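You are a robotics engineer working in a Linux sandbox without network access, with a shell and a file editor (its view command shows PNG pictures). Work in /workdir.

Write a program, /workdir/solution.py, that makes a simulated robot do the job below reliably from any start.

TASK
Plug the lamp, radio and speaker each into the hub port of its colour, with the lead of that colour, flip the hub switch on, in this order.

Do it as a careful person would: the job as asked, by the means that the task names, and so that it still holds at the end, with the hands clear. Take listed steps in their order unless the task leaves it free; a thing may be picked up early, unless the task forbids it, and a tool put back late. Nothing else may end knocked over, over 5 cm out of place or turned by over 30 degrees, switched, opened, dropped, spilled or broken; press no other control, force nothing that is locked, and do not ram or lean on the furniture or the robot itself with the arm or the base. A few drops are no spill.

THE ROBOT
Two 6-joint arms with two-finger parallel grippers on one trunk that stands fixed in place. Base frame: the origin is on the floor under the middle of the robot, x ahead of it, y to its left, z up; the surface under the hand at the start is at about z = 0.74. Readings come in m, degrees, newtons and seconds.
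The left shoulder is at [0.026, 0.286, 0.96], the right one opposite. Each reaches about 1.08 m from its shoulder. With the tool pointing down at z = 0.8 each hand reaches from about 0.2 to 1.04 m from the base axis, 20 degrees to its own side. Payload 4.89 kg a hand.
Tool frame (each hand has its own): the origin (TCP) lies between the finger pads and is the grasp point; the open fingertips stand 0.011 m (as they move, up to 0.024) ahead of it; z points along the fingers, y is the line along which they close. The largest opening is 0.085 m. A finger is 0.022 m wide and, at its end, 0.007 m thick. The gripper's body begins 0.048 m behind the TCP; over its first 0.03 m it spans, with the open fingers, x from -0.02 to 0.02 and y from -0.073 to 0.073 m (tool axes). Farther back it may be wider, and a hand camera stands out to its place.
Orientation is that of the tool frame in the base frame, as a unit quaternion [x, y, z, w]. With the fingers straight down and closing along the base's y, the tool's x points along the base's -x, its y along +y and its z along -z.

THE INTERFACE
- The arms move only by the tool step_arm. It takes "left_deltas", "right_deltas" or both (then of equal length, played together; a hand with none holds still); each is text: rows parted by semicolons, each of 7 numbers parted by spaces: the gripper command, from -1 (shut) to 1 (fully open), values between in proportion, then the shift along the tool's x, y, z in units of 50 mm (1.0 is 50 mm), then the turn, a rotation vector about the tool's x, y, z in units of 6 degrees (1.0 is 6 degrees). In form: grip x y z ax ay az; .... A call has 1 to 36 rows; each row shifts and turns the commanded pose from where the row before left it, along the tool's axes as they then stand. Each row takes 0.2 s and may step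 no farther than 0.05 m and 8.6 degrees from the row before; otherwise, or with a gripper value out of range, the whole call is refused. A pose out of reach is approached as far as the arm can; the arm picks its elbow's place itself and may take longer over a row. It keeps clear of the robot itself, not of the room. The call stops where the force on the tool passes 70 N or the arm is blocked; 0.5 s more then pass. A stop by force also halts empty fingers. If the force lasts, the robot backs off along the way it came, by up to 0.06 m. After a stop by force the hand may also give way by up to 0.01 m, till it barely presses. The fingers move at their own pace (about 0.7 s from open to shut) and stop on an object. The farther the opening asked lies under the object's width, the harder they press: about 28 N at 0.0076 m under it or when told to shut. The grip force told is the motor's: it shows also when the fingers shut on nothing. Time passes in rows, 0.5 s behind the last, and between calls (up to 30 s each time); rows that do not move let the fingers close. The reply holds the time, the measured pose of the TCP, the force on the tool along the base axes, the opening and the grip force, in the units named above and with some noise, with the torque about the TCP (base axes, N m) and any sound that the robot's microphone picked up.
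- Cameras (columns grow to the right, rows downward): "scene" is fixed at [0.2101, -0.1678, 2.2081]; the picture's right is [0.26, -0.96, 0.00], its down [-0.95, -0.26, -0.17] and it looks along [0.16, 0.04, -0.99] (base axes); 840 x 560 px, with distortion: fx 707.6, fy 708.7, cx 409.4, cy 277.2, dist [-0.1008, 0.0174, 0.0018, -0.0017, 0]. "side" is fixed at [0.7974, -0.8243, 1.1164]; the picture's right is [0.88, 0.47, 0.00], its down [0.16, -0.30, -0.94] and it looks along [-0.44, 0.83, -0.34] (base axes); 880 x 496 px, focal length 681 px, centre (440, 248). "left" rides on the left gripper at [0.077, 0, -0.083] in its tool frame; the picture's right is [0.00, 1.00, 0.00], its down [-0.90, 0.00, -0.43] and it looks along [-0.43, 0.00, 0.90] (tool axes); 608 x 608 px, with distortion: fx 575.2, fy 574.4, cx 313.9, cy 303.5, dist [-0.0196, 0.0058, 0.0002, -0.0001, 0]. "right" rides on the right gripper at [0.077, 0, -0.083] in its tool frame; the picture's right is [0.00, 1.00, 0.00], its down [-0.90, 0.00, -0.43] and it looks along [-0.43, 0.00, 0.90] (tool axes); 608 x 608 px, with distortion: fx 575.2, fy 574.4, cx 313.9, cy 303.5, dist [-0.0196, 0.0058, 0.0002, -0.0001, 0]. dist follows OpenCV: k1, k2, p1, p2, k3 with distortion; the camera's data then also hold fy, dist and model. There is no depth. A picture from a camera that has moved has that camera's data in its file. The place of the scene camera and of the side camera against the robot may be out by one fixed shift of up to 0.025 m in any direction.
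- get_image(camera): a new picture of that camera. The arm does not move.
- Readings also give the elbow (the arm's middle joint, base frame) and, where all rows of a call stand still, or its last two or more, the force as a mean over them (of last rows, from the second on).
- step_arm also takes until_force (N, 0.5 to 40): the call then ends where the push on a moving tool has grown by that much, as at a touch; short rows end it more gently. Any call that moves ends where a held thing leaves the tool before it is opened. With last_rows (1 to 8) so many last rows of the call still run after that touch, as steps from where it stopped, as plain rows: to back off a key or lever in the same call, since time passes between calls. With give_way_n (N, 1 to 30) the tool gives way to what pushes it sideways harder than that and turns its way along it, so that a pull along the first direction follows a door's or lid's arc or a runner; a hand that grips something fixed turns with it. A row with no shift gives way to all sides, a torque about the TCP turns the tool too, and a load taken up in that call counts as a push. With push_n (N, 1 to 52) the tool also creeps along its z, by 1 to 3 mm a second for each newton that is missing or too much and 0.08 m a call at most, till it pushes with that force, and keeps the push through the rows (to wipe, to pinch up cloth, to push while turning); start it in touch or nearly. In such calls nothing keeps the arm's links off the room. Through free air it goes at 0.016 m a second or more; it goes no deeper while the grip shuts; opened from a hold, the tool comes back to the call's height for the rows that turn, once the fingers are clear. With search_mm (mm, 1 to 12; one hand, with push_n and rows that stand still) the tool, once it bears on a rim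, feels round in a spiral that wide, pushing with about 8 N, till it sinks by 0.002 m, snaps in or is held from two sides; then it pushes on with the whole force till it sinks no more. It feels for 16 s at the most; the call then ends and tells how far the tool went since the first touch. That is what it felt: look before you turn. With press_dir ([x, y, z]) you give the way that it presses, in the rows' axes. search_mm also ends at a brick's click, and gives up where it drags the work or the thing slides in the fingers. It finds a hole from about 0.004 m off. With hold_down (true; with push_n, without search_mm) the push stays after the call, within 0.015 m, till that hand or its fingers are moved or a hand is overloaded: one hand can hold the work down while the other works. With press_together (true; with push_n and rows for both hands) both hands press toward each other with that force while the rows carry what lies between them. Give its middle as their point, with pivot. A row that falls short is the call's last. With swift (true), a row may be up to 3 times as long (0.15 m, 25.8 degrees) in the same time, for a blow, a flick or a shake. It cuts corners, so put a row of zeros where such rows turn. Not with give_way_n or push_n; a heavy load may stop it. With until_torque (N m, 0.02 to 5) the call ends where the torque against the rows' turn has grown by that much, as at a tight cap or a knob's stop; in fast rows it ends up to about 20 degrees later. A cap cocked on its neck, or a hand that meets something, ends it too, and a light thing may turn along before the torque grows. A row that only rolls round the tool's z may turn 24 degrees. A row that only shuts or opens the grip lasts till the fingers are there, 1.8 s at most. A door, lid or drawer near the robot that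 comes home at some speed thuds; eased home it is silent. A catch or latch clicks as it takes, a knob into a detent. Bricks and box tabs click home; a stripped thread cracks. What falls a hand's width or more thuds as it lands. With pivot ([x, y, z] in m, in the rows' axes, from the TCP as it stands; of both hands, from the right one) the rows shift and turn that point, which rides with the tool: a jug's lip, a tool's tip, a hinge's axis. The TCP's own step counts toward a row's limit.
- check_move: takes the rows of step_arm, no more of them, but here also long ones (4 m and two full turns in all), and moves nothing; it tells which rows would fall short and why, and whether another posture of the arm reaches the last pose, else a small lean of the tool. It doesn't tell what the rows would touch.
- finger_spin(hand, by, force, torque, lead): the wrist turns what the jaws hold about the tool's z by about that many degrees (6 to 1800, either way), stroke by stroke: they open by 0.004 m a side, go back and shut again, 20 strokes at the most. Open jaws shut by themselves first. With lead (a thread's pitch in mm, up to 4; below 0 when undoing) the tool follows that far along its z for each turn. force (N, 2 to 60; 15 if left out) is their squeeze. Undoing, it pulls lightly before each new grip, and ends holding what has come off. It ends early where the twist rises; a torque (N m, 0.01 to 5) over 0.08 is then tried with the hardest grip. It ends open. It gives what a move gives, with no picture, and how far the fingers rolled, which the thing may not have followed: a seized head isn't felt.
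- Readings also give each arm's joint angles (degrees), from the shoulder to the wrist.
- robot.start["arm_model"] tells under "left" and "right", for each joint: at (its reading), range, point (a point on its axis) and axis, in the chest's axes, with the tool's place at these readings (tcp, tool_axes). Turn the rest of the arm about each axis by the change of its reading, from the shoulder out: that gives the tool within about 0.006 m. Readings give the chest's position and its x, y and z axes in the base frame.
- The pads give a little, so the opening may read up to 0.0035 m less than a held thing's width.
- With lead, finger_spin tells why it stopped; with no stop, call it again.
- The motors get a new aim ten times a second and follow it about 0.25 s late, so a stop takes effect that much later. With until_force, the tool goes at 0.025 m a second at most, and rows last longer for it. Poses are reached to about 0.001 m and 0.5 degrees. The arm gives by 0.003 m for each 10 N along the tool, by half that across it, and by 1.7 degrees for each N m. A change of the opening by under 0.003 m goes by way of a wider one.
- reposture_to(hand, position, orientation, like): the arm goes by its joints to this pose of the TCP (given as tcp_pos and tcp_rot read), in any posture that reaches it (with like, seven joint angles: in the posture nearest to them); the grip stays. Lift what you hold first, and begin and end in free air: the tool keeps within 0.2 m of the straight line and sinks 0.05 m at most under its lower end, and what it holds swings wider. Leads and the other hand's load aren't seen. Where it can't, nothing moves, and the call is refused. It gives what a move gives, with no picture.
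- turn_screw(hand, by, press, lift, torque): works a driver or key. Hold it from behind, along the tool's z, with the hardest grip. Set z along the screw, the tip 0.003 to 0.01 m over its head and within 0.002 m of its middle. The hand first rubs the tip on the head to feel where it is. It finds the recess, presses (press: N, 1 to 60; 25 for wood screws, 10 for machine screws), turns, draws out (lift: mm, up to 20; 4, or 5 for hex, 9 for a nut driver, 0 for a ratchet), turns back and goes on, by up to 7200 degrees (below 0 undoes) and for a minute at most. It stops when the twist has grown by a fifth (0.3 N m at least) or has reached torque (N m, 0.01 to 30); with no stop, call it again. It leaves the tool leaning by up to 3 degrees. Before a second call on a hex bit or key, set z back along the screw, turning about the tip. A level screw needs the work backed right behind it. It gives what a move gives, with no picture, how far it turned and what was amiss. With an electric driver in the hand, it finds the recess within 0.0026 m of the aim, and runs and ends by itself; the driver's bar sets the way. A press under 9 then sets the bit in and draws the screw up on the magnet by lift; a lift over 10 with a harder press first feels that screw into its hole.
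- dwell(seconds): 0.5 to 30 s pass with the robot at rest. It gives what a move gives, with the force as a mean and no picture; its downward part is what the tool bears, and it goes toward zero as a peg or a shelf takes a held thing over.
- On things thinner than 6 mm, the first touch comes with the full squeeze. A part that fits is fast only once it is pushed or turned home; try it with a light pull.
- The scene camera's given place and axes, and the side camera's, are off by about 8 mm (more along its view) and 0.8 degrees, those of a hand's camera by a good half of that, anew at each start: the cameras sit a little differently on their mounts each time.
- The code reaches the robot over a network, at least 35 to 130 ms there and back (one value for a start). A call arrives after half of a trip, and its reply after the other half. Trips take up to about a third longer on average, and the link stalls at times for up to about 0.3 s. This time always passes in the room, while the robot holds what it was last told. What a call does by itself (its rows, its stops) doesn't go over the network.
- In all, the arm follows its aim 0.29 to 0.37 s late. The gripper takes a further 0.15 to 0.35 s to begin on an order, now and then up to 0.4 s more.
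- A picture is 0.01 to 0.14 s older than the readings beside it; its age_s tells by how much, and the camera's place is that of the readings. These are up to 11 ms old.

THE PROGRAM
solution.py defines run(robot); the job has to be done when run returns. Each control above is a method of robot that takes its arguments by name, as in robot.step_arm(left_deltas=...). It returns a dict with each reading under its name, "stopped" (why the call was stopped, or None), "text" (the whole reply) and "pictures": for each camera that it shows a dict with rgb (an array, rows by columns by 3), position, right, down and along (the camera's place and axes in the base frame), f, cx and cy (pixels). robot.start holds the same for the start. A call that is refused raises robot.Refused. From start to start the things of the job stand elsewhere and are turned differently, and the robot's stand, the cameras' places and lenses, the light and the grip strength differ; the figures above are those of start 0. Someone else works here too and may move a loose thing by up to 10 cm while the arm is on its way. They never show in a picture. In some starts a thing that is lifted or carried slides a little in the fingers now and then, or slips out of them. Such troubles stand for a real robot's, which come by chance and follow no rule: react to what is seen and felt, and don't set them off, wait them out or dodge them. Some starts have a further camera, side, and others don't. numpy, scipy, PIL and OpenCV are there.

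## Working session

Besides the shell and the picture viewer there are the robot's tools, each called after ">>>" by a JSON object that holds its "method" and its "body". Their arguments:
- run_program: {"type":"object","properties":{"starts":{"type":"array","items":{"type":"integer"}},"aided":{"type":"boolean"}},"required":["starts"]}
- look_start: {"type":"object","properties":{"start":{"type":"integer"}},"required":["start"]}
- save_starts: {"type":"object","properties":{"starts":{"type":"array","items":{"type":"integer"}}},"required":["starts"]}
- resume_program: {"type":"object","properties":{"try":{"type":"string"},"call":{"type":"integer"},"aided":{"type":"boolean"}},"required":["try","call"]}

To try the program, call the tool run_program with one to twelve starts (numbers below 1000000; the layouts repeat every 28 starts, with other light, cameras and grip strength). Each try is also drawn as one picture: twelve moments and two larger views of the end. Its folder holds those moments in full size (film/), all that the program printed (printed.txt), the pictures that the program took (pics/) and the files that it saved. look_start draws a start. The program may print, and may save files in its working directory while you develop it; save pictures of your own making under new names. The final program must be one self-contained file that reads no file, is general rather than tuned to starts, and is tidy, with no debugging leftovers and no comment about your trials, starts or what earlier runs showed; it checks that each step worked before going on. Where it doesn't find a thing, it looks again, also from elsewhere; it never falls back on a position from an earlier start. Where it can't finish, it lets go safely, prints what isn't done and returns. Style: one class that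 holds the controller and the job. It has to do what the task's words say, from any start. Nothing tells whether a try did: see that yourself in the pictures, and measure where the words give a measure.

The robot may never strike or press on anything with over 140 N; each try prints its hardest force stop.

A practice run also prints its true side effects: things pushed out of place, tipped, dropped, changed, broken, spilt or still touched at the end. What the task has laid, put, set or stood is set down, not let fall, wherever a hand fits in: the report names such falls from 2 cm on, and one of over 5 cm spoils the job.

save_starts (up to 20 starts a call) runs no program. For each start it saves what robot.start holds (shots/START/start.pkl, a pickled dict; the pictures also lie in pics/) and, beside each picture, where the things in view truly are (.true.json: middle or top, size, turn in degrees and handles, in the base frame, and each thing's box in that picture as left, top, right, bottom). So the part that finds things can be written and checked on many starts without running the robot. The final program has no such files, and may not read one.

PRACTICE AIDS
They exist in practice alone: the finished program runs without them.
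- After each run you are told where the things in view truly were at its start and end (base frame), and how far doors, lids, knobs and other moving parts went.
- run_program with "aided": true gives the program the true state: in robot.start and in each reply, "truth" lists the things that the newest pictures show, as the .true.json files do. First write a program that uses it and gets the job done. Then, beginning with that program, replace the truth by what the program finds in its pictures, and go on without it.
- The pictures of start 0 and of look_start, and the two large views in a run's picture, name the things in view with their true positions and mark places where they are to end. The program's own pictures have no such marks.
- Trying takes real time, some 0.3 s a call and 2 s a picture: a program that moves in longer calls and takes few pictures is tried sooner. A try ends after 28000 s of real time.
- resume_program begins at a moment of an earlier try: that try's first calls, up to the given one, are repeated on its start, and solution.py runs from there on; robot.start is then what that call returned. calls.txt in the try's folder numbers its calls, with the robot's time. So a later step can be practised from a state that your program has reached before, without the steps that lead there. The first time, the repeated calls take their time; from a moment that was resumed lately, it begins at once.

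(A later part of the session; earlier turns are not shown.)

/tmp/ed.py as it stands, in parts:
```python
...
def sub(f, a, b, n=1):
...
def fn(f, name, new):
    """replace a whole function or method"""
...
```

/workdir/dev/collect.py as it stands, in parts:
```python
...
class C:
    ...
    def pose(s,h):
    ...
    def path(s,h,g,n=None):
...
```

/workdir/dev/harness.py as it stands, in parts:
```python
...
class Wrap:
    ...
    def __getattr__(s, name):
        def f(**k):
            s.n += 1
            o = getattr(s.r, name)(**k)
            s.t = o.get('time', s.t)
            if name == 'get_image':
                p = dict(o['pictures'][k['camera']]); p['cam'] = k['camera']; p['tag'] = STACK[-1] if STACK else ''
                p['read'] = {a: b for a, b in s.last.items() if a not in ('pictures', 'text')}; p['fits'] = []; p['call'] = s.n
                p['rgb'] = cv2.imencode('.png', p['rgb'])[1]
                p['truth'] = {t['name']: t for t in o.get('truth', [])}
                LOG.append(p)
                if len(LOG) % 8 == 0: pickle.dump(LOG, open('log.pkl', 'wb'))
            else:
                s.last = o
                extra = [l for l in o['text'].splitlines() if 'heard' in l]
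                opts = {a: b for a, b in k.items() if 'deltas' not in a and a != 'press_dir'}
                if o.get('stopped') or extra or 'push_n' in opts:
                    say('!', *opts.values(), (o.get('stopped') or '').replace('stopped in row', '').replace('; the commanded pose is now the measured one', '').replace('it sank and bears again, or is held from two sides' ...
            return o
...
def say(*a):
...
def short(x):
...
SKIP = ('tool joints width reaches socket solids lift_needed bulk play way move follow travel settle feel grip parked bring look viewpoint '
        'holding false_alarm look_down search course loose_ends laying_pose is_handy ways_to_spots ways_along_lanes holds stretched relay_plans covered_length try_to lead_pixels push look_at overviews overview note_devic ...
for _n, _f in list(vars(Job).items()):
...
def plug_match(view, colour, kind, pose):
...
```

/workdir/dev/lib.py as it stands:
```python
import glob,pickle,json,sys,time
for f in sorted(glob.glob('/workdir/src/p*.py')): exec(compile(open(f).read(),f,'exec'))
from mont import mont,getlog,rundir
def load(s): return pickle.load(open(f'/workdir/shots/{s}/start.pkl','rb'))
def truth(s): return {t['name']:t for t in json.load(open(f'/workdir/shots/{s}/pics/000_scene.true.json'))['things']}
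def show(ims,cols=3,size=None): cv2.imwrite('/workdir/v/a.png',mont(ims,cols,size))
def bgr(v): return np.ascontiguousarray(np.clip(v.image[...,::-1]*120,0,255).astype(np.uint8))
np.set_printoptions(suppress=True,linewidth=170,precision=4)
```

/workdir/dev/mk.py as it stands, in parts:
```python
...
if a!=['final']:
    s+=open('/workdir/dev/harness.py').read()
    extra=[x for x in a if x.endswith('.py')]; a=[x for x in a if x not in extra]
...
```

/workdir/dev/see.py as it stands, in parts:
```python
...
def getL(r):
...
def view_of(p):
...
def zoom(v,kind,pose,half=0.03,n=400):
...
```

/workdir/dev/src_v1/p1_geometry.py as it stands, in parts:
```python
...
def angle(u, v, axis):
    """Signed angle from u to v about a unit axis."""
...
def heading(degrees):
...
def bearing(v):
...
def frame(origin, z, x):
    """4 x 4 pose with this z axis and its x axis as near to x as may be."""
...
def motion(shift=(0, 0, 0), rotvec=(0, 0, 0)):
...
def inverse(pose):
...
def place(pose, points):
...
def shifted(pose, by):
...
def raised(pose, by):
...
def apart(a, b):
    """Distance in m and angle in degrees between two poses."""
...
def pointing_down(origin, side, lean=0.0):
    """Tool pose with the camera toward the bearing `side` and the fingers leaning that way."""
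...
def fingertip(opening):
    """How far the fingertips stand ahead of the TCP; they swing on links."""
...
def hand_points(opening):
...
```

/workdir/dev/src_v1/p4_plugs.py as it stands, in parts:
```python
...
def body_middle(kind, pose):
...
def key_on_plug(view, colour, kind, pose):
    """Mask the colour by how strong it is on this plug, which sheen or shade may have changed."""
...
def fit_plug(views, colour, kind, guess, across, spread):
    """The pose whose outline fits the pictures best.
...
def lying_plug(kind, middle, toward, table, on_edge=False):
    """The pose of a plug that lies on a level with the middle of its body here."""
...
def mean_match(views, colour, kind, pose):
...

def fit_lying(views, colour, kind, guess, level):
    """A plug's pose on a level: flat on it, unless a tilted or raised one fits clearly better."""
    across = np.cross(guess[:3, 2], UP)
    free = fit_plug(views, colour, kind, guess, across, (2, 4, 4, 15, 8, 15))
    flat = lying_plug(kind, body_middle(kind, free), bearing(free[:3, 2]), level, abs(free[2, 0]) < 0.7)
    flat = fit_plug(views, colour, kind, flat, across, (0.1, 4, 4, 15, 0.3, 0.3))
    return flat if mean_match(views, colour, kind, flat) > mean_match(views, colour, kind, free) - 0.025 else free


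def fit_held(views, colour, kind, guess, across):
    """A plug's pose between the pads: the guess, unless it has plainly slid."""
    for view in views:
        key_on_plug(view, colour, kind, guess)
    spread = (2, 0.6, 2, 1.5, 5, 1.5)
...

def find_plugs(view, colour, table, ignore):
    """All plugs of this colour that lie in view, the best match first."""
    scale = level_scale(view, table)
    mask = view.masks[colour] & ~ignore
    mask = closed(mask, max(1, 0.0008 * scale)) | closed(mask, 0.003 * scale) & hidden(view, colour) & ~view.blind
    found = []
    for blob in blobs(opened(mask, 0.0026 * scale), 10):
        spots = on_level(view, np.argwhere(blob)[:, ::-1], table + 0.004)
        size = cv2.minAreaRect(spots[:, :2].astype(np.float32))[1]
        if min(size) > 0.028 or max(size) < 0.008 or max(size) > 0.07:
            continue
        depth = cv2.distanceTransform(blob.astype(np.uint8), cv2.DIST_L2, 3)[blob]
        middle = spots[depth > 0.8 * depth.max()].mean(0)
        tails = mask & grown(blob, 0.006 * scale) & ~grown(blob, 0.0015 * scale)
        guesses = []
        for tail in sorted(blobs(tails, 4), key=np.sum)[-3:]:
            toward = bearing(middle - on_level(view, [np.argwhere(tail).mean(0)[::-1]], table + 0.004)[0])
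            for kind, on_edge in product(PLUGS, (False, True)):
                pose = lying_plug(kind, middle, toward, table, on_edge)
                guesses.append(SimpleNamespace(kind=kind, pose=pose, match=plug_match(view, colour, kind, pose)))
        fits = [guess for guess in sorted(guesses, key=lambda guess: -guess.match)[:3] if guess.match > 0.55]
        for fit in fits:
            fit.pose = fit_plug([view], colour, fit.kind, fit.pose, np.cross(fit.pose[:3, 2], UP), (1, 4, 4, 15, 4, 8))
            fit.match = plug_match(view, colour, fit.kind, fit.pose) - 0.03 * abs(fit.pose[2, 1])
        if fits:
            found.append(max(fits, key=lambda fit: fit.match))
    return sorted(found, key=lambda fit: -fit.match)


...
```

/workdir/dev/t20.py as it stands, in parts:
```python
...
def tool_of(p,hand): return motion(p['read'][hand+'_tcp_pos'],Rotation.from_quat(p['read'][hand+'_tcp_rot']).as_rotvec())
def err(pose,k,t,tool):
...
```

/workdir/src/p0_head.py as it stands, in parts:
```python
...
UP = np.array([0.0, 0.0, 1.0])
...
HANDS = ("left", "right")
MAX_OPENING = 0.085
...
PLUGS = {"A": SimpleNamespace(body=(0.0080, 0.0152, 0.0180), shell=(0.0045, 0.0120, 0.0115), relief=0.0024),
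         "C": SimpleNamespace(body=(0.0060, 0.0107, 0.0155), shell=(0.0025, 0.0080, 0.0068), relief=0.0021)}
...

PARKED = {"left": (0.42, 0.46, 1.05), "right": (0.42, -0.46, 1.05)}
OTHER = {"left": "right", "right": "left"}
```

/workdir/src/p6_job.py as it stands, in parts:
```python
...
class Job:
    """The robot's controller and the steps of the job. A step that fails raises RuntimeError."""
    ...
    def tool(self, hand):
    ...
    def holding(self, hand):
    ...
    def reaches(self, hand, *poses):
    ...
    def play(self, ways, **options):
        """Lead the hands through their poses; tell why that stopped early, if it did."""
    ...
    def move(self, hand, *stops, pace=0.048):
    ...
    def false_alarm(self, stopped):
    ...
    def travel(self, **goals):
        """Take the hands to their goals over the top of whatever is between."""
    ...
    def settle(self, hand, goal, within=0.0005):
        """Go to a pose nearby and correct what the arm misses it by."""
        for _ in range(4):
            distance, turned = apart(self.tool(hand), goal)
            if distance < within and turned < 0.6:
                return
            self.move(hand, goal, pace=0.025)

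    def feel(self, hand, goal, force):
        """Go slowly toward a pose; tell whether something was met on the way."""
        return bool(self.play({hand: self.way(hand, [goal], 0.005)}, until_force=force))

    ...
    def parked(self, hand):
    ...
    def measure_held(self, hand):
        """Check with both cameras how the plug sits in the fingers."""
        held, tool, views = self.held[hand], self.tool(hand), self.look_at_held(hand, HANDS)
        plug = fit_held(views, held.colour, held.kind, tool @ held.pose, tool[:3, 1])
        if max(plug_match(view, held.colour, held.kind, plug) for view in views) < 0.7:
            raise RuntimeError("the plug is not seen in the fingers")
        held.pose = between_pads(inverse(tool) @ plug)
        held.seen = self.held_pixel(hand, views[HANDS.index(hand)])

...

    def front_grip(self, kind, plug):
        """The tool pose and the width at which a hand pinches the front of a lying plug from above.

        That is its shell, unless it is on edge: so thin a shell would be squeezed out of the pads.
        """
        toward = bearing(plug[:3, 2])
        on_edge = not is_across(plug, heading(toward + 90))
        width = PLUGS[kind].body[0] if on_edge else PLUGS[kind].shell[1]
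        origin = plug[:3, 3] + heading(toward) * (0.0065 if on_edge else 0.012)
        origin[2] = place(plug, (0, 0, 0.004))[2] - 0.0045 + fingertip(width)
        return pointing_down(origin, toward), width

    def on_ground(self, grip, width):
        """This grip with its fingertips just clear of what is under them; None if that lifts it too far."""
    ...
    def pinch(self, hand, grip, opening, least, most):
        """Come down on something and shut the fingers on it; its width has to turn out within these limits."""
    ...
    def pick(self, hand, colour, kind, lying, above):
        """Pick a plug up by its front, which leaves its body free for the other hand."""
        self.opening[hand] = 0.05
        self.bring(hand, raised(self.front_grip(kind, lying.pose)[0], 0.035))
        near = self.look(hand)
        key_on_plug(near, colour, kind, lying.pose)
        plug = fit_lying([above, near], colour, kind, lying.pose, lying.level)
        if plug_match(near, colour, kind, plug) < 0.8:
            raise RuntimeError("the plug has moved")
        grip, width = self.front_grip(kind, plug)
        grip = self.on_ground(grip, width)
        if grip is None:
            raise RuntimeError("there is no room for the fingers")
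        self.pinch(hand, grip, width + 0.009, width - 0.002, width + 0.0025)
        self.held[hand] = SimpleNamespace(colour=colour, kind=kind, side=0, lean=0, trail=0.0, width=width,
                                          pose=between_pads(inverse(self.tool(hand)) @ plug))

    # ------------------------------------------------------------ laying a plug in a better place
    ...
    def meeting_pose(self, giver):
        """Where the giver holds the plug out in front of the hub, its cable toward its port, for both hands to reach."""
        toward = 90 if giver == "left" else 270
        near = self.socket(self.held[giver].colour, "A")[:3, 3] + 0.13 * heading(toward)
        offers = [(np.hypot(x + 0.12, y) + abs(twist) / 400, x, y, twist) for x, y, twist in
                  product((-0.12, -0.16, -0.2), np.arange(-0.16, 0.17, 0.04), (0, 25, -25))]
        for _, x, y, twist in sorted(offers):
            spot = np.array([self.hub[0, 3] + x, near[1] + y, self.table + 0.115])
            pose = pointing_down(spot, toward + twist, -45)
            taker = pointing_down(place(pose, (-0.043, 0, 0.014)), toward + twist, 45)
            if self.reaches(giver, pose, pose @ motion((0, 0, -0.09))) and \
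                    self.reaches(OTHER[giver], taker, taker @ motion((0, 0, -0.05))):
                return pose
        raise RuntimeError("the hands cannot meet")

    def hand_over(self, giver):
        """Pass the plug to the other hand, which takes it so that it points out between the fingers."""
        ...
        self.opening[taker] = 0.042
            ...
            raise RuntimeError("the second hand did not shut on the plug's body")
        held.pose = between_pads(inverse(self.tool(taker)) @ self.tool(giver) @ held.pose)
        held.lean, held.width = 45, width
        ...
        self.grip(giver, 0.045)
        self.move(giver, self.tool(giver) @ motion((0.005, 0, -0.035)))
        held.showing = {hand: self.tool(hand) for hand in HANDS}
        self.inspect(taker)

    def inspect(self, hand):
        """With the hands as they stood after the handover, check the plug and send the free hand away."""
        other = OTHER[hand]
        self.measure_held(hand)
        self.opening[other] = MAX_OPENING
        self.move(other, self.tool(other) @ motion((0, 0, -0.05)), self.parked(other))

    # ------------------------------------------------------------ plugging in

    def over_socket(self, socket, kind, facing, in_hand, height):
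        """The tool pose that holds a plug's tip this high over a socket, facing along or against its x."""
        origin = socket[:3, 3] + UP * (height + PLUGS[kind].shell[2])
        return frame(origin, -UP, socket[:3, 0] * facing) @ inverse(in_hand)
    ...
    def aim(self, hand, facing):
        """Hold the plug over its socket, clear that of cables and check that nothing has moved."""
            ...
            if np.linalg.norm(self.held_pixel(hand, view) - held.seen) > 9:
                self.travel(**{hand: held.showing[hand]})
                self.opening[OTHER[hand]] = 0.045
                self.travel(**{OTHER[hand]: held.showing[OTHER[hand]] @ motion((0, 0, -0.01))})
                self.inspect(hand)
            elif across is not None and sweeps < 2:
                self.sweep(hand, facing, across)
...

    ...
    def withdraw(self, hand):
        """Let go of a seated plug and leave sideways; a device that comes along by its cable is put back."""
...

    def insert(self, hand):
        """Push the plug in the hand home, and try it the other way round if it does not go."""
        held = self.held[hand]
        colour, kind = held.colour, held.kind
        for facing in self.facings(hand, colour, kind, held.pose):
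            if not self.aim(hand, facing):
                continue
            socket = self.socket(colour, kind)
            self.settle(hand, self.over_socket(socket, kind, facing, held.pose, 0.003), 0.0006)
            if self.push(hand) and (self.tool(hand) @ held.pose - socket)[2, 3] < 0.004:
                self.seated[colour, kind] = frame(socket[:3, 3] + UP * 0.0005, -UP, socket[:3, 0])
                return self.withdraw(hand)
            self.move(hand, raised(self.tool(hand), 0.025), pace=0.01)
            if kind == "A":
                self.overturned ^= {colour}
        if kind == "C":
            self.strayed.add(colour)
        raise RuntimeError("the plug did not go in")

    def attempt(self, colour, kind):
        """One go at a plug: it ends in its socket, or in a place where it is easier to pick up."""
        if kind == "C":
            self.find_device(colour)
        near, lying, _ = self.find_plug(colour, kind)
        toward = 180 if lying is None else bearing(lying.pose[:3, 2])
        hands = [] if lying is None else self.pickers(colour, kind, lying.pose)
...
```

View /workdir/v/a.png

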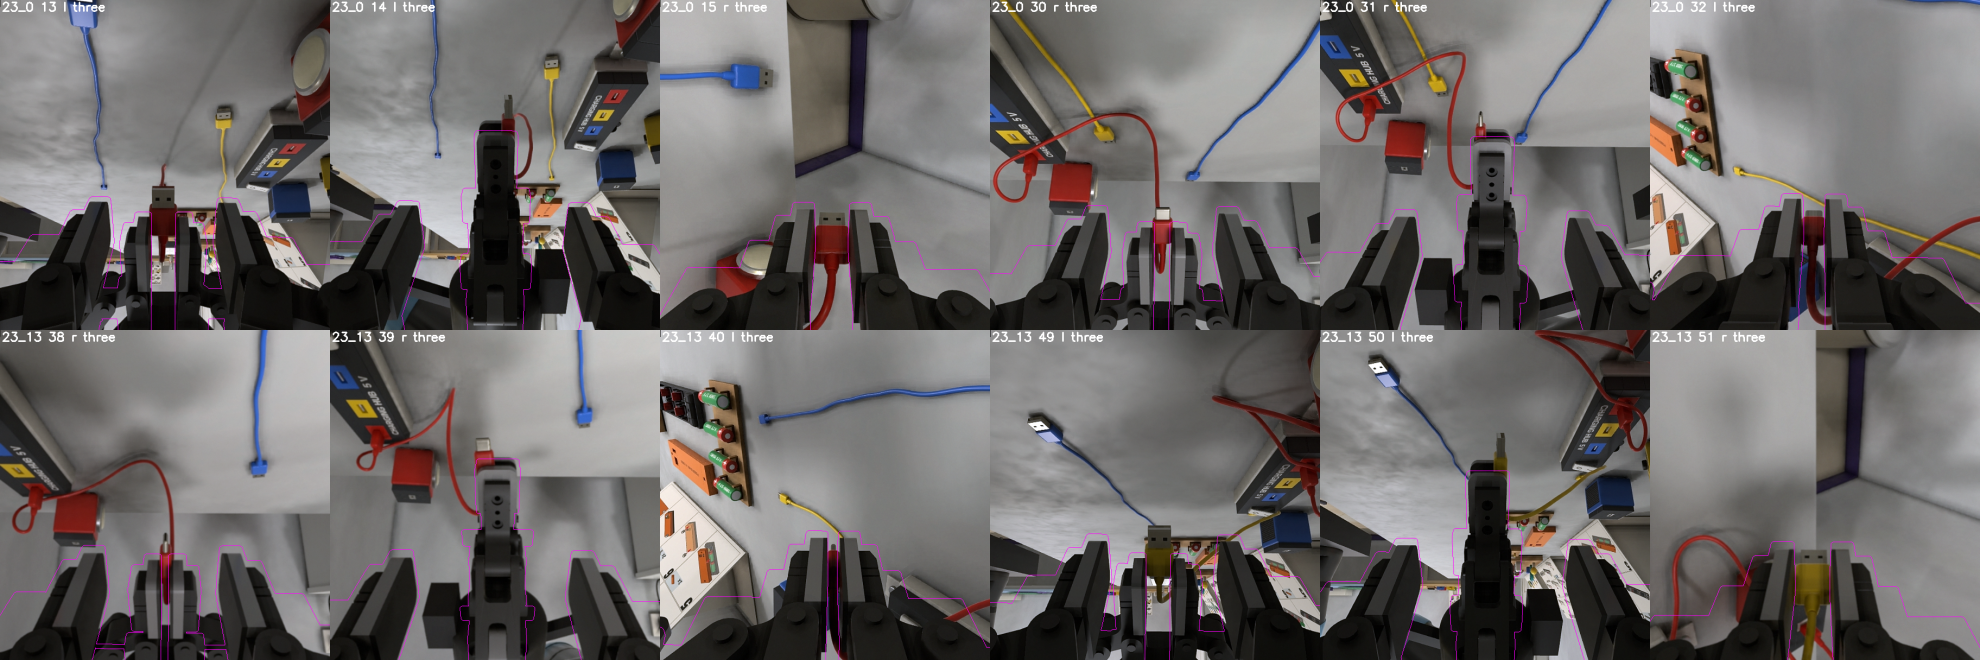

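```bash
cd /workdir/dev && cat > t22.py <<'E'
from t20 import *
def fit2(views,c,k,guess,ax):
    for v in views: key_on_plug(v,c,k,guess)
    f=guess
    for _ in range(2): f=fit_plug(views,c,k,f,ax,(4,.6,4,1.5,15,1.5))
    return f
rng=np.random.default_rng(1); ims=[]
for r in ('23_0','23_13'):
    L=getL(r)
    for i in [i for i,p in enumerate(L) if p['tag']=='three' and L[i-1]['tag']!='three']:
        ps=L[i:i+3]; c,k,pose,hand=ps[2]['prior']; tool=tool_of(ps[2],hand); t=ps[1]['truth'][f'{c} lead usb-{k.lower()} plug']
        line=[np.round(err(pose,k,t,tool),1).tolist()]
        for use in ((0,2),(1,2),(0,1,2)):
            E=[]
            for n in range(5):
                m=body_middle(k,pose); ax=tool[:3,1]
                g=motion(m+tool[:3,0]*rng.uniform(-.004,.004)+tool[:3,2]*rng.uniform(-.004,.004),ax*np.radians(rng.uniform(-20,20)))@motion(-m)@pose if n else pose
                vs=[view_of(ps[j]) for j in use]
                for v,j in zip(vs,use): v.pose=tool@inverse(tool_of(ps[j],hand))@v.pose
                f=fit2(vs,c,k,g,ax); E.append(np.r_[place(inverse(pose),place(f,(0,0,PLUGS[k].shell[2]))-0)@(pose[:3,:3].T@np.cross(ax,pose[:3,2]))*1e3,(f-pose)[:3,3]@pose[:3,2]*1e3,np.degrees(angle(pose[:3,2],f[:3,2],ax))])
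                if n==0 and len(use)==3: ims+=[zoom(v,k,f,0.022,260) for v in vs]
            line.append('%s ±%s'%(np.round(np.median(E,0),1).tolist(),np.round(np.ptp(E,0),1).tolist()))
        print(r,i,k,*line)
show(ims,9,220)
E
time python3 t22.py
cd /workdir; cat > dev/x_push.py <<'E'
def DEV(job):
    hand = 'right'
    def st(tag): say(tag, short(job.tool(hand)), np.round(job.now[hand + '_contact_force']), job.now[hand + '_ft_torque'])
    def pics():
        for c in ('right', 'scene'): job.robot.get_image(camera=c)
    st('before'); pics()
    job.opening[hand] = 0.0
    job.play({hand: [job.tool(hand)] * 3}, push_n=20, search_mm=3); say(job.now['text'][:900]); st('after'); pics()
    try: job.robot.get_image(camera='side')
    except Exception: pass
E
python3 dev/mk.py 22_13 148 dev/x_push.py
```

```text
23_0 13 A [0.6, -0.1, -0.2] [-0.1, -0.0, -0.6] ±[2.7, 10.5, 18.3] [0.6, -0.2, 0.9] ±[8.2, 2.7, 40.9] [0.1, -0.0, -0.4] ±[0.1, 0.0, 0.2]
23_0 30 C [0.9, 0.3, -0.0] [1.4, 0.3, -0.4] ±[5.8, 9.9, 9.6] [0.5, 1.5, -0.3] ±[4.2, 1.2, 19.1] [1.3, 0.5, 0.7] ±[6.9, 5.3, 19.0]
23_0 41 A [-0.6, -0.6, 0.2] [-0.2, 0.1, 1.7] ±[0.1, 0.1, 0.4] [0.4, -1.0, 0.9] ±[0.2, 0.2, 1.0] [-0.1, -0.0, 1.5] ±[0.1, 0.1, 0.4]
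23_0 62 A [-0.9, -1.0, -0.0] [-1.9, 0.2, -2.0] ±[0.3, 0.1, 0.9] [-0.7, -0.0, 0.6] ±[0.0, 0.4, 0.6] [-1.6, 0.2, -1.8] ±[0.2, 0.0, 0.6]
23_13 13 A [-0.6, -0.2, 0.1] [-0.8, 0.2, -0.8] ±[0.0, 0.0, 0.2] [-0.3, 0.3, 0.9] ±[0.2, 0.2, 0.9] [-0.6, 0.2, -0.4] ±[0.2, 0.0, 0.6]
23_13 25 A [-0.7, -3.3, 0.6] [-0.0, -3.1, 1.5] ±[0.3, 0.0, 0.8] [0.3, -4.0, 0.4] ±[0.5, 0.2, 2.2] [0.1, -3.2, 1.4] ±[0.9, 0.1, 2.6]
23_13 38 C [-0.6, 1.8, -0.0] [-8.5, 12.1, -10.0] ±[4.6, 4.6, 10.2] [-1.7, 1.8, -4.1] ±[1.4, 1.0, 7.6] [-0.7, 3.6, 1.2] ±[5.0, 6.2, 22.4]
23_13 49 A [0.2, 0.7, 0.4] [-0.5, 0.6, 1.1] ±[0.3, 0.1, 0.9] [-0.1, 0.0, 0.9] ±[0.1, 0.1, 0.3] [-0.5, 0.6, 0.7] ±[0.2, 0.1, 0.7]
/workdir/runs/022_start13 (148, 'attempt', '[yellow A]')
real	1m54.597s
user	1m56.611s
sys	0m2.423s
```

>>> {"method": "resume_program", "body": {"try": "022_start13", "call": 177, "aided": true}}

```text
start 13: the program ran to its end; ended at 403 s after 6 calls; force stops 0; side effects: ch yellow a is still touched; picture: runs/024_start13/film.png
truly, at the start (base frame, m): short red lead middle [0.628, -0.037, 0.743]; red lead usb-a plug middle [0.59, 0.151, 0.744], turned -168.0 degrees; red lead usb-c plug middle [0.705, -0.209, 0.743], turned 28.0 degrees; short yellow lead middle [0.686, -0.003, 0.742]; yellow lead usb-a plug middle [0.741, 0.184, 0.744], turned 163.0 degrees; yellow lead usb-c plug middle [0.625, -0.186, 0.743], turned -19.0 degrees; short blue lead middle [0.481, -0.021, 0.742]; blue lead usb-a plug middle [0.434, 0.169, 0.744], turned -166.0 degrees; blue lead usb-c plug middle [0.526, -0.207, 0.743], turned 14.0 degrees; hub switch middle [0.645, 0.04, 0.772], turned to -12.0 degrees (shut -12.0, open 12.0); red lamp middle [0.634, 0.269, 0.77], turned -98.0 degrees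; green cell middle [0.513, -0.31, 0.761], turned -90.0 degrees; green cell middle [0.558, -0.31, 0.761], turned 90.0 degrees; green cell middle [0.603, -0.31, 0.761], turned 90.0 degrees; cell rest middle [0.58, -0.31, 0.75], turned -90.0 degrees; green cell middle [0.648, -0.31, 0.761], turned -90.0 degrees
truly, at the end (base frame, m): short red lead middle [0.621, 0.094, 0.757]; red lead usb-a plug middle [0.664, 0.165, 0.778], turned -106.0 degrees; red lead usb-c plug middle [0.643, -0.049, 0.746], turned 28.0 degrees; short yellow lead middle [0.585, 0.023, 0.769]; yellow lead usb-a plug middle [0.651, 0.119, 0.788], turned -91.0 degrees; yellow lead usb-c plug middle [0.445, -0.091, 0.743], turned -46.0 degrees; short blue lead middle [0.373, 0.04, 0.742]; blue lead usb-a plug middle [0.369, 0.235, 0.745], turned 180.0 degrees; blue lead usb-c plug middle [0.38, -0.152, 0.743], turned 4.0 degrees; hub switch middle [0.645, 0.04, 0.772], turned to -12.0 degrees (shut -12.0, open 12.0); yellow radio middle [0.751, 0.03, 0.766], turned -63.0 degrees; red lamp middle [0.634, 0.269, 0.77], turned -98.0 degrees; blue speaker middle [0.724, -0.098, 0.769], turned -97.0 degrees; green cell middle [0.648, -0.31, 0.761], turned -90.0 degrees; green cell middle [0.603, -0.31, 0.761], turned 90.0 degrees; cell rest middle [0.58, -0.31, 0.75], turned -90.0 degrees
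truly, parts that move: hub switch turns from -12 (shut) to 12 (open) degrees: -12 at the start, -12 to -12 on the way, -12 at the end
```

```bash
cd /workdir; cat runs/024_start13/trace.txt | cut -c1-700; python3 dev/see.py 24_13:0,2 2 500
```

```text
148   0.0 p0  before <639.4 120.2 823.9 z101/-89.4 x180> [-0.  1. -0.] [0.0, 0.01, -0.03]
151 402.2 p2  ! 20 3  [0.0, 4.0, 6.0]
151 402.2 p2  time: 402.2
left_tcp_pos: [0.4203, 0.4605, 1.0513]
left_tcp_rot: [0.01, 1.0, 0.006, 0.009]
left_contact_force: [-0.3, 0.6, -0.5]
left_mean force: [-0.08, -0.01, 0.01]
left_ft_torque: [-0.03, 0.0, -0.03]
left_gripper_width: 0.0854
left_finger_force: 0.0
left_joint angles: [-28.1, -21.3, 0.0, 120.8, 100.7, 90.1, -29.1]
left_elbow: [-0.074, 0.342, 1.3562]
right_tcp_pos: [0.6389, 0.1187, 0.8176]
right_tcp_rot: [0.017, 1.0, 0.011, 0.003]
right_contact_force: [0.5, 3.5, 5.9]
right_mean force: [-0.8, -0.59, 7.66]
right_ft_torque: [0.11, -0.15, 0.09]
right_gripper_width: 0.0158
right_finger_force: 39.0
right_joint angles: [32.9, 49.8, 0.0, 67.0, 117.8, 89.1, 34.9]
right_elbow: [0.3292, -0.2379, 1.2337]
right joints allow a turn about the tool's z of: [140.0, -210.0]
the right tool went since the first touch: [-0.0003, -0.0017, -0.0012]
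chest position: [-0.0, -0.0, 0.9601]
chest axes: [[1.0, 0.0,
151 402.2 p2  after <638.9 118.7 817.6 z74/-88.7 x178> [0. 4. 6.] [0.11, -0.15, 0.09]
154 402.2 p5  real 494 s
```

```bash
cd /workdir/dev && cat > try_fit.py <<'E'
def fit_held(views, colour, kind, guess, across):
    """A plug's pose between the pads; if it is not near the guess, it is sought where it may have slid."""
    for view in views:
        key_on_plug(view, colour, kind, guess)
    middle, sideways = body_middle(kind, guess), np.cross(across, guess[:3, 2])
    slides = [(0, 0, 0), (4, 3, 0), (-4, 3, 0), (4, -3, 0), (-4, -3, 0), (0, 0, 25), (0, 0, -25)]
    best, match = guess, mean_match(views, colour, kind, guess) + 0.03
    for x, z, pitch in slides:
        slid = motion(middle + (sideways * x + guess[:3, 2] * z) / 1000, across * np.radians(pitch))
        fit = fit_plug(views, colour, kind, slid @ shifted(guess, -middle), across, (3, 0.6, 3, 1.5, 12, 1.5))
        fit = fit_plug(views, colour, kind, fit, across, (2, 0.6, 2, 1.5, 8, 1.5))
        score = mean_match(views, colour, kind, fit)
        if score > match:
            best, match = fit, score
        if match > 0.88:
            break
    return best
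E
cat > t22.py <<'E'
from t20 import *
rng=np.random.default_rng(1); ims=[]
for r in sys.argv[1:]:
    L=getL(r)
    for i in [i for i,p in enumerate(L) if p['tag']=='three' and L[i-1]['tag']!='three']:
        ps=L[i:i+3]; c,k,pose,hand=ps[2]['prior']; tool=tool_of(ps[2],hand); t=ps[1]['truth'][f'{c} lead usb-{k.lower()} plug']
        print(r,i,k,np.round(err(pose,k,t,tool),1).tolist(),end=': ')
        for n in range(6):
            m=body_middle(k,pose); ax=tool[:3,1]
            g=motion(m+tool[:3,0]*rng.uniform(-.005,.005)+tool[:3,2]*rng.uniform(-.005,.005),ax*np.radians(rng.uniform(-25,25)))@motion(-m)@pose if n else pose
            vs=[view_of(p) for p in ps[1:]]; t0=time.time()
            f=fit_held(vs,c,k,g,ax)
            print('(%.1f %.1f %.0f m%.2f %.0fs)'%((place(f,(0,0,PLUGS[k].shell[2]))-place(pose,(0,0,PLUGS[k].shell[2])))@np.cross(ax,pose[:3,2])*1e3,(f-pose)[:3,3]@pose[:3,2]*1e3,np.degrees(angle(pose[:3,2],f[:3,2],ax)),mean_match(vs,c,k,f),time.time()-t0),end=' ')
        print()
E
export OMP_NUM_THREADS=1; python3 t22.py 23_0 > o1 & python3 t22.py 23_13 > o2; wait; cat o1 o2
```

```text
23_0 13 A [0.6, -0.1, -0.2]: (0.6 -0.2 1 m0.93 1s) (0.2 -0.1 -0 m0.92 1s) (0.5 -0.4 0 m0.93 1s) (0.5 -0.4 0 m0.93 1s) (0.2 -0.7 -2 m0.88 2s) (0.7 -0.2 1 m0.93 1s) 
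23_0 30 C [0.9, 0.3, -0.0]: (0.0 0.0 0 m0.88 1s) (1.1 1.5 3 m0.89 1s) (1.2 1.5 3 m0.90 1s) (1.1 1.5 3 m0.87 5s) (-2.7 2.5 -16 m0.87 5s) (1.1 1.5 3 m0.90 1s) 
23_0 41 A [-0.6, -0.6, 0.2]: (0.0 0.0 0 m0.91 1s) (0.4 -0.8 1 m0.96 1s) (0.2 -1.0 0 m0.95 1s) (0.1 -1.3 -1 m0.90 1s) (0.0 -1.2 -1 m0.90 1s) (0.4 -0.9 1 m0.94 1s) 
23_0 62 A [-0.9, -1.0, -0.0]: (-0.7 0.0 1 m0.88 4s) (-0.7 -0.0 1 m0.88 1s) (-0.9 0.1 1 m0.86 5s) (-0.7 0.0 1 m0.88 2s) (-0.9 -0.1 -0 m0.89 1s) (-0.6 -0.1 1 m0.88 1s) 
23_13 13 A [-0.6, -0.2, 0.1]: (-0.2 0.3 1 m0.93 0s) (-0.4 0.3 0 m0.93 1s) (-0.4 0.2 0 m0.93 1s) (-0.4 0.2 0 m0.95 1s) (-0.5 0.1 -0 m0.93 1s) (-0.3 0.3 1 m0.93 1s) 
23_13 25 A [-0.7, -3.3, 0.6]: (0.3 -4.0 0 m0.92 1s) (0.7 -3.8 2 m0.94 1s) (0.8 -3.8 2 m0.94 1s) (0.4 -3.9 1 m0.93 1s) (0.9 -3.8 3 m0.91 3s) (0.8 -3.8 2 m0.95 1s) 
23_13 38 C [-0.6, 1.8, -0.0]: (-2.0 1.8 -6 m0.75 4s) (-1.6 1.8 -4 m0.75 4s) (-1.7 1.9 -4 m0.71 4s) (-1.7 1.8 -4 m0.74 4s) (-1.6 1.7 -4 m0.73 4s) (-1.4 1.7 -3 m0.74 4s) 
23_13 49 A [0.2, 0.7, 0.4]: (0.0 0.0 1 m0.93 1s) (-0.0 0.0 1 m0.94 1s) (-0.1 0.0 1 m0.93 1s) (-0.3 -0.2 -0 m0.90 1s) (-0.1 0.1 1 m0.93 1s) (-0.4 -0.1 -1 m0.89 1s) 
```

```bash
cd /workdir/dev && sed -i 's/    c,k,pose,hand=b\[.prior.\]; tool=tool_of(b,hand); out=\[err(pose,k,t,tool)\]/&\n    if abs(pose[:3,2]@tool[:3,2])>0.6: continue/' t20.py && export OMP_NUM_THREADS=1; python3 - <<'E'
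import pickle
pairs,aims=pickle.load(open('/workdir/dev/held.pkl','rb'))
print(len(pairs))
E
(python3 t20.py 0 3 > o1; python3 t20.py 1 6 >> o1) & (python3 t20.py 2 3 > o2; python3 t20.py 4 6 >> o2); wait; cat o1 o2
```

```text
107
13_13 12 red A [[-0.2, 0.1, -0.1], [-0.2, 0.1, -0.1], [0.4, -0.3, -13.3]] 0.88
13_13 36 yellow C [[1.3, 0.2, 4.0], [1.3, 0.2, 4.0], [2.5, -3.6, 2.6]] 0.50
19_4 88 blue C [[0.8, 2.0, 3.5], [-0.2, 1.9, -6.9], [-0.2, 1.9, -7.4]] 0.87
22_13 49 yellow A [[4.8, -0.3, -28.5], [0.2, 0.0, 2.3], [-0.9, -0.7, -5.1]] 0.84
22_4 72 blue C [[0.6, 0.6, -5.1], [0.2, 1.3, -7.5], [0.3, 1.3, -8.1]] 0.84
17 rms [[1.3, 0.61, 7.29], [0.45, 0.68, 3.12], [0.75, 1.12, 4.78]] mean [[0.44, 0.15, -1.68], [-0.08, 0.4, -1.32], [-0.06, 0.2, -2.85]] 1.3503709470524508
13_0 39 yellow C [[1.0, 0.2, 6.3], [1.0, 0.2, 6.3], [0.0, 0.4, 0.5]] 0.83
13_4 35 red C [[1.6, -0.6, 1.0], [3.9, -6.2, -5.0], [3.8, -4.8, -10.0]] 0.45
19_4 22 red C [[3.7, 0.8, 0.8], [0.4, 1.4, -10.5], [0.1, 1.7, -9.6]] 0.83
22_13 76 yellow A [[0.8, -0.1, -10.4], [-1.3, 0.4, -11.8], [-0.3, -2.8, -18.6]] 0.78
14 rms [[1.33, 0.57, 4.45], [1.27, 1.87, 4.93], [1.15, 1.77, 6.35]] mean [[0.45, 0.08, 0.51], [0.11, 0.14, -2.15], [-0.05, 0.17, -3.46]] 0.999634393623897
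19_4 41 yellow C [[0.3, -0.5, -0.3], [-0.1, 1.2, -5.9], [-0.2, 1.1, -5.9]] 0.87
22_4 51 yellow C [[1.1, 0.6, -2.2], [0.4, 1.1, -5.4], [0.3, 1.0, -5.7]] 0.93
15 rms [[1.02, 0.51, 3.46], [0.43, 0.83, 2.41], [0.51, 0.84, 2.61]] mean [[0.19, 0.02, -1.36], [-0.06, 0.53, -1.25], [-0.17, 0.59, -1.7]] 0.6709032694498698
4 rms [[1.61, 0.52, 1.04], [0.45, 0.74, 1.53], [0.42, 0.86, 2.69]] mean [[1.11, -0.08, 0.56], [-0.13, 0.39, -0.98], [-0.4, 0.64, -1.25]] 1.1045841872692108
```

```bash
cd /workdir && cat dev/ed.py && python3 - <<'E'
import sys; sys.path.insert(0,'dev')
from ed import *
fn('p4_plugs.py','fit_held',open('dev/try_fit.py').read())
E
sed -n '/^def fit_held/,/^def between/p' src/p4_plugs.py | head -30; python3 dev/see.py 22_13:64,65,67,68+23_0:55,56,57,58 4 400 z; grep -A12 "279 651" runs/022_start13/trace.txt | cut -c1-140
```

```text
import re
def sub(f, a, b, n=1):
    s = open('/workdir/src/' + f).read()
    assert s.count(a) >= 1 and (n == 0 or s.count(a) == n), (f, s.count(a), a)
    open('/workdir/src/' + f, 'w').write(s.replace(a, b))
def fn(f, name, new):
    """replace a whole function or method"""
    s = open('/workdir/src/' + f).read()
    m = re.search(r'^( *)def %s\(' % name, s, re.M); assert m, name
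    ind = m.group(1)
    e = re.compile(r'^ {0,%d}(?=\S)' % len(ind), re.M).search(s, s.index('\n', m.end()) + 1)
    end = e.start() if e else len(s)
    gap = s[m.start():end]; gap = gap[len(gap.rstrip('\n')):]
    open('/workdir/src/' + f, 'w').write(s[:m.start()] + (new.strip('\n') + gap if new.strip() else '') + s[end:])
def fit_held(views, colour, kind, guess, across):
    """A plug's pose between the pads; if it is not near the guess, it is sought where it may have slid."""
    for view in views:
        key_on_plug(view, colour, kind, guess)
    middle, sideways = body_middle(kind, guess), np.cross(across, guess[:3, 2])
    slides = [(0, 0, 0), (4, 3, 0), (-4, 3, 0), (4, -3, 0), (-4, -3, 0), (0, 0, 25), (0, 0, -25)]
    best, match = guess, mean_match(views, colour, kind, guess) + 0.03
    for x, z, pitch in slides:
        slid = motion(middle + (sideways * x + guess[:3, 2] * z) / 1000, across * np.radians(pitch))
        fit = fit_plug(views, colour, kind, slid @ shifted(guess, -middle), across, (3, 0.6, 3, 1.5, 12, 1.5))
        fit = fit_plug(views, colour, kind, fit, across, (2, 0.6, 2, 1.5, 8, 1.5))
        score = mean_match(views, colour, kind, fit)
        if score > match:
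            best, match = fit, score
        if match > 0.88:
            break
    return best


def between_pads(plug):
279 651.0 p63 attempt yellow A
281 654.5 p64   = plug_in_view [A <450.7 244.3 744.2 z112/-0.1 x24> 0.9613 0.7402]
281 654.5 p64  = find_plug [[0.454, 0.236, 0.744] [A <450.7 244.3 744.2 z112/-0.1 x24> 0.9613 0.7402] view]
283 658.3 p65  = plug_in_view [A <453.8 243.9 743.3 z117/-2.1 x167> 0.9190 0.7402]
283 658.3 p65  = clear_grip [<448.3 254.5 765.1 z0/-90.0 x117> 0.0120]
283 658.3 p65  pick left yellow A [A <453.8 243.9 743.3 z117/-2.1 x167> 0.9190 0.7402] view
285 660.8 p66  X pick the plug has moved
285 660.8 p66 recover
286 664.5 p66 attempt yellow A
288 666.7 p67   = plug_in_view [A <452.7 244.4 744.0 z115/-0.7 x34> 0.9765 0.7402]
288 666.7 p67  = find_plug [[0.457, 0.236, 0.744] [A <452.7 244.4 744.0 z115/-0.7 x34> 0.9765 0.7402] view]
290 669.9 p68  = plug_in_view [A <453.8 243.9 742.9 z118/-3.3 x160> 0.9056 0.7402]
290 669.9 p68  = clear_grip [<448.2 254.5 765.1 z0/-90.0 x118> 0.0120]
```

View /workdir/v/a.png

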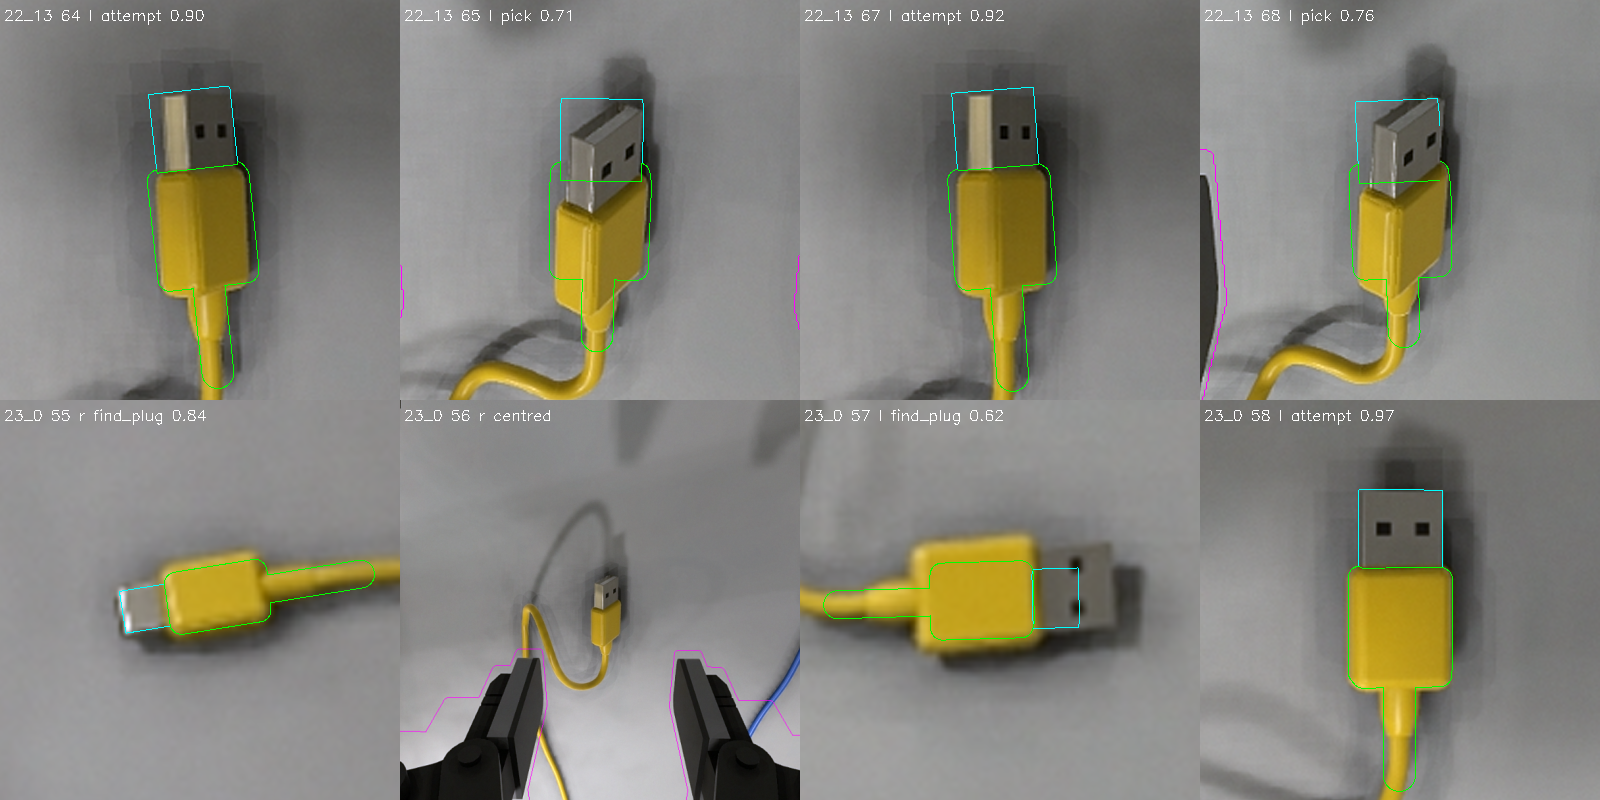

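```bash
cd /workdir && python3 - <<'E'
import sys; sys.path.insert(0,'dev')
from ed import *
fn('p4_plugs.py','fit_lying','''
def fit_lying(views, colour, kind, guess, level):
    """A plug's pose on a level: flat on it, unless a tilted, rolled or raised one fits clearly better."""
    across, free, match = np.cross(guess[:3, 2], UP), guess, 0.0
    for roll in (0.0, 0.9, -0.9):
        fit = fit_plug(views, colour, kind, guess @ motion(rotvec=(0, 0, roll)), across, (2, 4, 4, 15, 8, 15))
        match, free = max((match, free), (mean_match(views, colour, kind, fit), fit), key=lambda pair: pair[0])
        if match > 0.92:
            break
    flat = lying_plug(kind, body_middle(kind, free), bearing(free[:3, 2]), level, abs(free[2, 0]) < 0.7)
    flat = fit_plug(views, colour, kind, flat, across, (0.1, 4, 4, 15, 0.3, 0.3))
    return flat if mean_match(views, colour, kind, flat) > match - 0.025 else free
''')
fn('p4_plugs.py','between_pads','''
def between_pads(plug, flat):
    """A plug's pose in the tool frame, once the pads have centred it and turned it flat or on edge."""
    axis, sign = plug[:3, 2] * [1, 0, 1], np.copysign([0, 1, 0], plug[1, int(flat)])
    return frame(plug[:3, 3] * [1, 0, 1], axis, np.cross(sign, axis) if flat else sign)
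''')
J='p6_job.py'
fn(J,'front_grip','''
    def front_grip(self, kind, plug):
        """The tool pose and the width at which a hand pinches the front of a lying plug from above.

        That is its shell if it lies flat, else its body: a shell on edge would be squeezed out of the pads.
        """
        toward, size = bearing(plug[:3, 2]), PLUGS[kind]
        breadth = np.abs(heading(toward + 90) @ plug[:3, :2])
        width, ahead = (size.shell[1], 0.012) if lies_flat(plug) else (breadth @ size.body[:2], 0.0065)
        origin = plug[:3, 3] + heading(toward) * ahead
        origin[2] = place(plug, (0, 0, 0.004))[2] - 0.0045 + fingertip(width)
        return pointing_down(origin, toward), width
''')
sub('p4_plugs.py','''def find_plugs(''','''def lies_flat(plug):
    return abs(plug[2, 1]) < 0.5


def find_plugs(''')
sub(J,'''        self.pinch(hand, grip, width + 0.009, width - 0.002, width + 0.0025)
        self.held[hand] = SimpleNamespace(colour=colour, kind=kind, side=0, lean=0, trail=0.0, width=width,
                                          pose=between_pads(inverse(self.tool(hand)) @ plug))
''','''        least, most = (width, width) if lies_flat(plug) else PLUGS[kind].body[:2]
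        self.pinch(hand, grip, width + 0.009, least - 0.002, most + 0.0025)
        flat = lies_flat(plug) or self.width(hand) > (least + most) / 2
        self.held[hand] = SimpleNamespace(colour=colour, kind=kind, side=0, lean=0, trail=0.0, width=self.width(hand),
                                          flat=flat, pose=between_pads(inverse(self.tool(hand)) @ plug, flat))
''')
sub(J,"held.pose = between_pads(inverse(tool) @ plug)","held.pose = between_pads(inverse(tool) @ plug, held.flat)")
sub(J,"held.pose = between_pads(inverse(self.tool(taker)) @ self.tool(giver) @ held.pose)","held.pose = between_pads(inverse(self.tool(taker)) @ self.tool(giver) @ held.pose, held.flat)")
sub(J,'''        self.move(giver, self.tool(giver) @ motion((0.005, 0, -0.035)))
        held.showing = {hand: self.tool(hand) for hand in HANDS}
        self.inspect(taker)
''','''        self.move(giver, *(self.tool(giver) @ motion(by) for by in ((0.005, 0, -0.035), (0, 0, -0.075), WATCHING)))
        rolled = [self.tool(taker) @ motion(rotvec=(0, 0, by)) for by in (np.pi / 2, -np.pi / 2)]
        held.showing = {taker: min(rolled, key=lambda pose: pose[0, 0] - 3 * self.reaches(taker, pose)),
                        giver: self.tool(giver)}
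        self.inspect(taker)
''')
fn(J,'inspect','''
    def inspect(self, hand):
        """Show the plug side on to the other hand's camera, and check that it still stands out of the fingers."""
        other, held = OTHER[hand], self.held[hand]
        self.travel(**{hand: held.showing[hand]})
        self.travel(**{other: held.showing[other]})
        self.measure_held(hand)
        self.opening[other] = MAX_OPENING
        self.move(other, self.parked(other))
        if place(inverse(held.pose), hand_points(held.width))[:, 2].max() > -0.001 or held.pose[2, 2] < 0.88:
            raise RuntimeError("the plug has slid too far in the fingers")
''')
sub(J,"self.reaches(giver, pose, pose @ motion((0, 0, -0.09)))","self.reaches(giver, pose, pose @ motion(WATCHING))")
sub('p0_head.py','''PARKED =''','''# Where a hand that has passed a plug on goes to look at it, in its tool frame.
WATCHING = (-0.04, 0.0, -0.12)
PARKED =''')
sub(J,'''                self.travel(**{hand: held.showing[hand]})
                self.opening[OTHER[hand]] = 0.045
                self.travel(**{OTHER[hand]: held.showing[OTHER[hand]] @ motion((0, 0, -0.01))})
                self.inspect(hand)
''','''                self.inspect(hand)
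''')
sub(J,'''            self.move(hand, goal, pace=0.025)

    def feel''','''            self.move(hand, goal, pace=0.025)
        if apart(self.tool(hand), goal)[0] > 0.004:
            raise RuntimeError("the hand does not get there")

    def feel''')
fn(J,'push','''
    def push(self, hand, socket):
        """Feel for the socket and push, rocking a plug that sticks half way; tell whether it snapped home."""
        held = self.held[hand]
        pressing = {"push_n": 20, "press_dir": held.pose[:3, 2].tolist()}
        mouth = motion(place(held.pose, (0, 0, 0.005)))

        def height():
            return (self.tool(hand) @ held.pose - socket)[2, 3]

        for _ in range(4):
            stopped = self.play({hand: [self.tool(hand)] * 3}, search_mm=3, **pressing)
            if "snap" in self.now["text"] or not self.false_alarm(stopped):
                break
        for by in np.radians((5, -10, 15, -20, 10)):
            if "snap" in self.now["text"] or height() > 0.65 * PLUGS[held.kind].shell[2] or not self.holding(hand):
                break
            self.play({hand: [self.tool(hand) @ mouth @ motion(rotvec=(0, by * part, 0)) @ inverse(mouth)
                              for part in (0.25, 0.5, 0.75, 1, 1, 1)]}, **pressing)
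        return "snap" in self.now["text"] and height() < 0.005
''')
fn(J,'insert','''
    def insert(self, hand):
        """Push the plug in the hand home. If it does not go although it was well aimed, turn it round."""
        held = self.held[hand]
        colour, kind = held.colour, held.kind
        for go in range(5 if kind == "A" else 3):
            facings = self.facings(hand, colour, kind, held.pose)
            if not facings:
                break
            facing = facings[0 if kind == "A" else go % len(facings)]
            if not self.aim(hand, facing):
                continue
            socket, aimed = self.socket(colour, kind), held.pose
            self.settle(hand, self.over_socket(socket, kind, facing, aimed, 0.003), 0.0006)
            if self.push(hand, socket):
                self.seated[colour, kind] = frame(socket[:3, 3] + UP * 0.0005, -UP, socket[:3, 0])
                return self.withdraw(hand)
            self.move(hand, raised(self.tool(hand), 0.025), pace=0.01)
            self.inspect(hand)
            if kind == "A" and np.hypot(*place(inverse(aimed) @ held.pose, (0, 0, 0.01))[:2]) < 0.003:
                self.overturned ^= {colour}
        if kind == "C":
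            self.strayed.add(colour)
        raise RuntimeError("the plug did not go in")
''')
s=open('dev/harness.py').read()
s=s.replace("*extra, *[np.round","*extra, *[l.split(':')[1] for l in o['text'].splitlines() if 'first touch' in l], *[np.round")
open('dev/harness.py','w').write(s)
E
cd dev && cat > t23.py <<'E'
from see import *
L=getL('22_13'); ims=[]
for a,b in ((64,65),(67,68),(73,74),(37,38),(24,25)):
    vs=[view_of(L[a]),view_of(L[b])]; c,k,g,_=max(L[a]['fits'],key=lambda f:f[3]); key_on_plug(vs[1],c,k,g)
    t0=time.time(); f=fit_lying(vs,c,k,g,0.7402); print(a,k,'%.2f'%plug_match(vs[1],c,k,f),f[2,:3],time.time()-t0, between_pads(inverse(Job.front_grip(None,k,f)[0])@f,True)[:3,:3].round(1).tolist(), Job.front_grip(None,k,f)[1])
    ims+=[zoom(v,k,f,0.025,300) for v in vs]
show(ims,10,200)
E
python3 t23.py
```

```text
64 A 0.96 [-0.5049  0.863  -0.0154] 1.4463050365447998 [[-0.0, -0.0, 1.0], [0.0, -1.0, -0.0], [1.0, 0.0, 0.0]] 0.01458065763042389
67 A 0.96 [ 0.4757 -0.8796  0.0088] 0.8040778636932373 [[-0.0, 0.0, 1.0], [0.0, 1.0, 0.0], [-1.0, 0.0, -0.0]] 0.014267381066542687
73 A 0.94 [ 0.07    0.9857 -0.1532] 0.963057279586792 [[0.2, -0.0, 1.0], [0.0, 1.0, 0.0], [-1.0, 0.0, 0.2]] 0.009057070678718948
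37 A 0.96 [ 0.7456  0.586  -0.3174] 0.6105494499206543 [[0.3, -0.0, 0.9], [0.0, 1.0, 0.0], [-0.9, 0.0, 0.3]] 0.01689431873895725
24 C 0.97 [ 0.5829  0.8124 -0.0172] 0.6073567867279053 [[0.0, 0.0, 1.0], [0.0, 1.0, -0.0], [-1.0, 0.0, 0.0]] 0.011112657037646642
```

```bash
cd /workdir; ls shots | sort -n | tr '\n' ' '; cat dev/x_radio.py; python3 - <<'E'
import json,glob
for s in (25,53,81,26,54,82):
    for f in glob.glob(f'/workdir/shots/{s}/pics/*.true.json'):
        for t in json.load(open(f))['things']:
            if 'radio' in t['name']: print(s,f[-18:],t)
E
```

```text
0 1 2 3 4 5 6 7 8 9 10 11 12 13 14 15 16 17 18 19 20 21 22 23 24 25 26 27 
def DEV(job):
    job.calibrate()
    list(job.overviews(OVERVIEWS[:2]))
    t = [p['truth'] for p in LOG if 'yellow radio' in p['truth']][-1]['yellow radio']; print(t)
    c = np.array(t['centre'])
    for sides, leans in (([180], (22, 10, 0)), ([180], (-15,)), ([90], (-15, 0)), ([270], (-15, 0)), ([0], (-15, 0, 15))):
        job.look_at(job.hands_for(c) , c, 0.2, sides, leans)
```

```bash
cd /workdir && python3 dev/mk.py dev/x_radio.py
```

```text
(no output)
```

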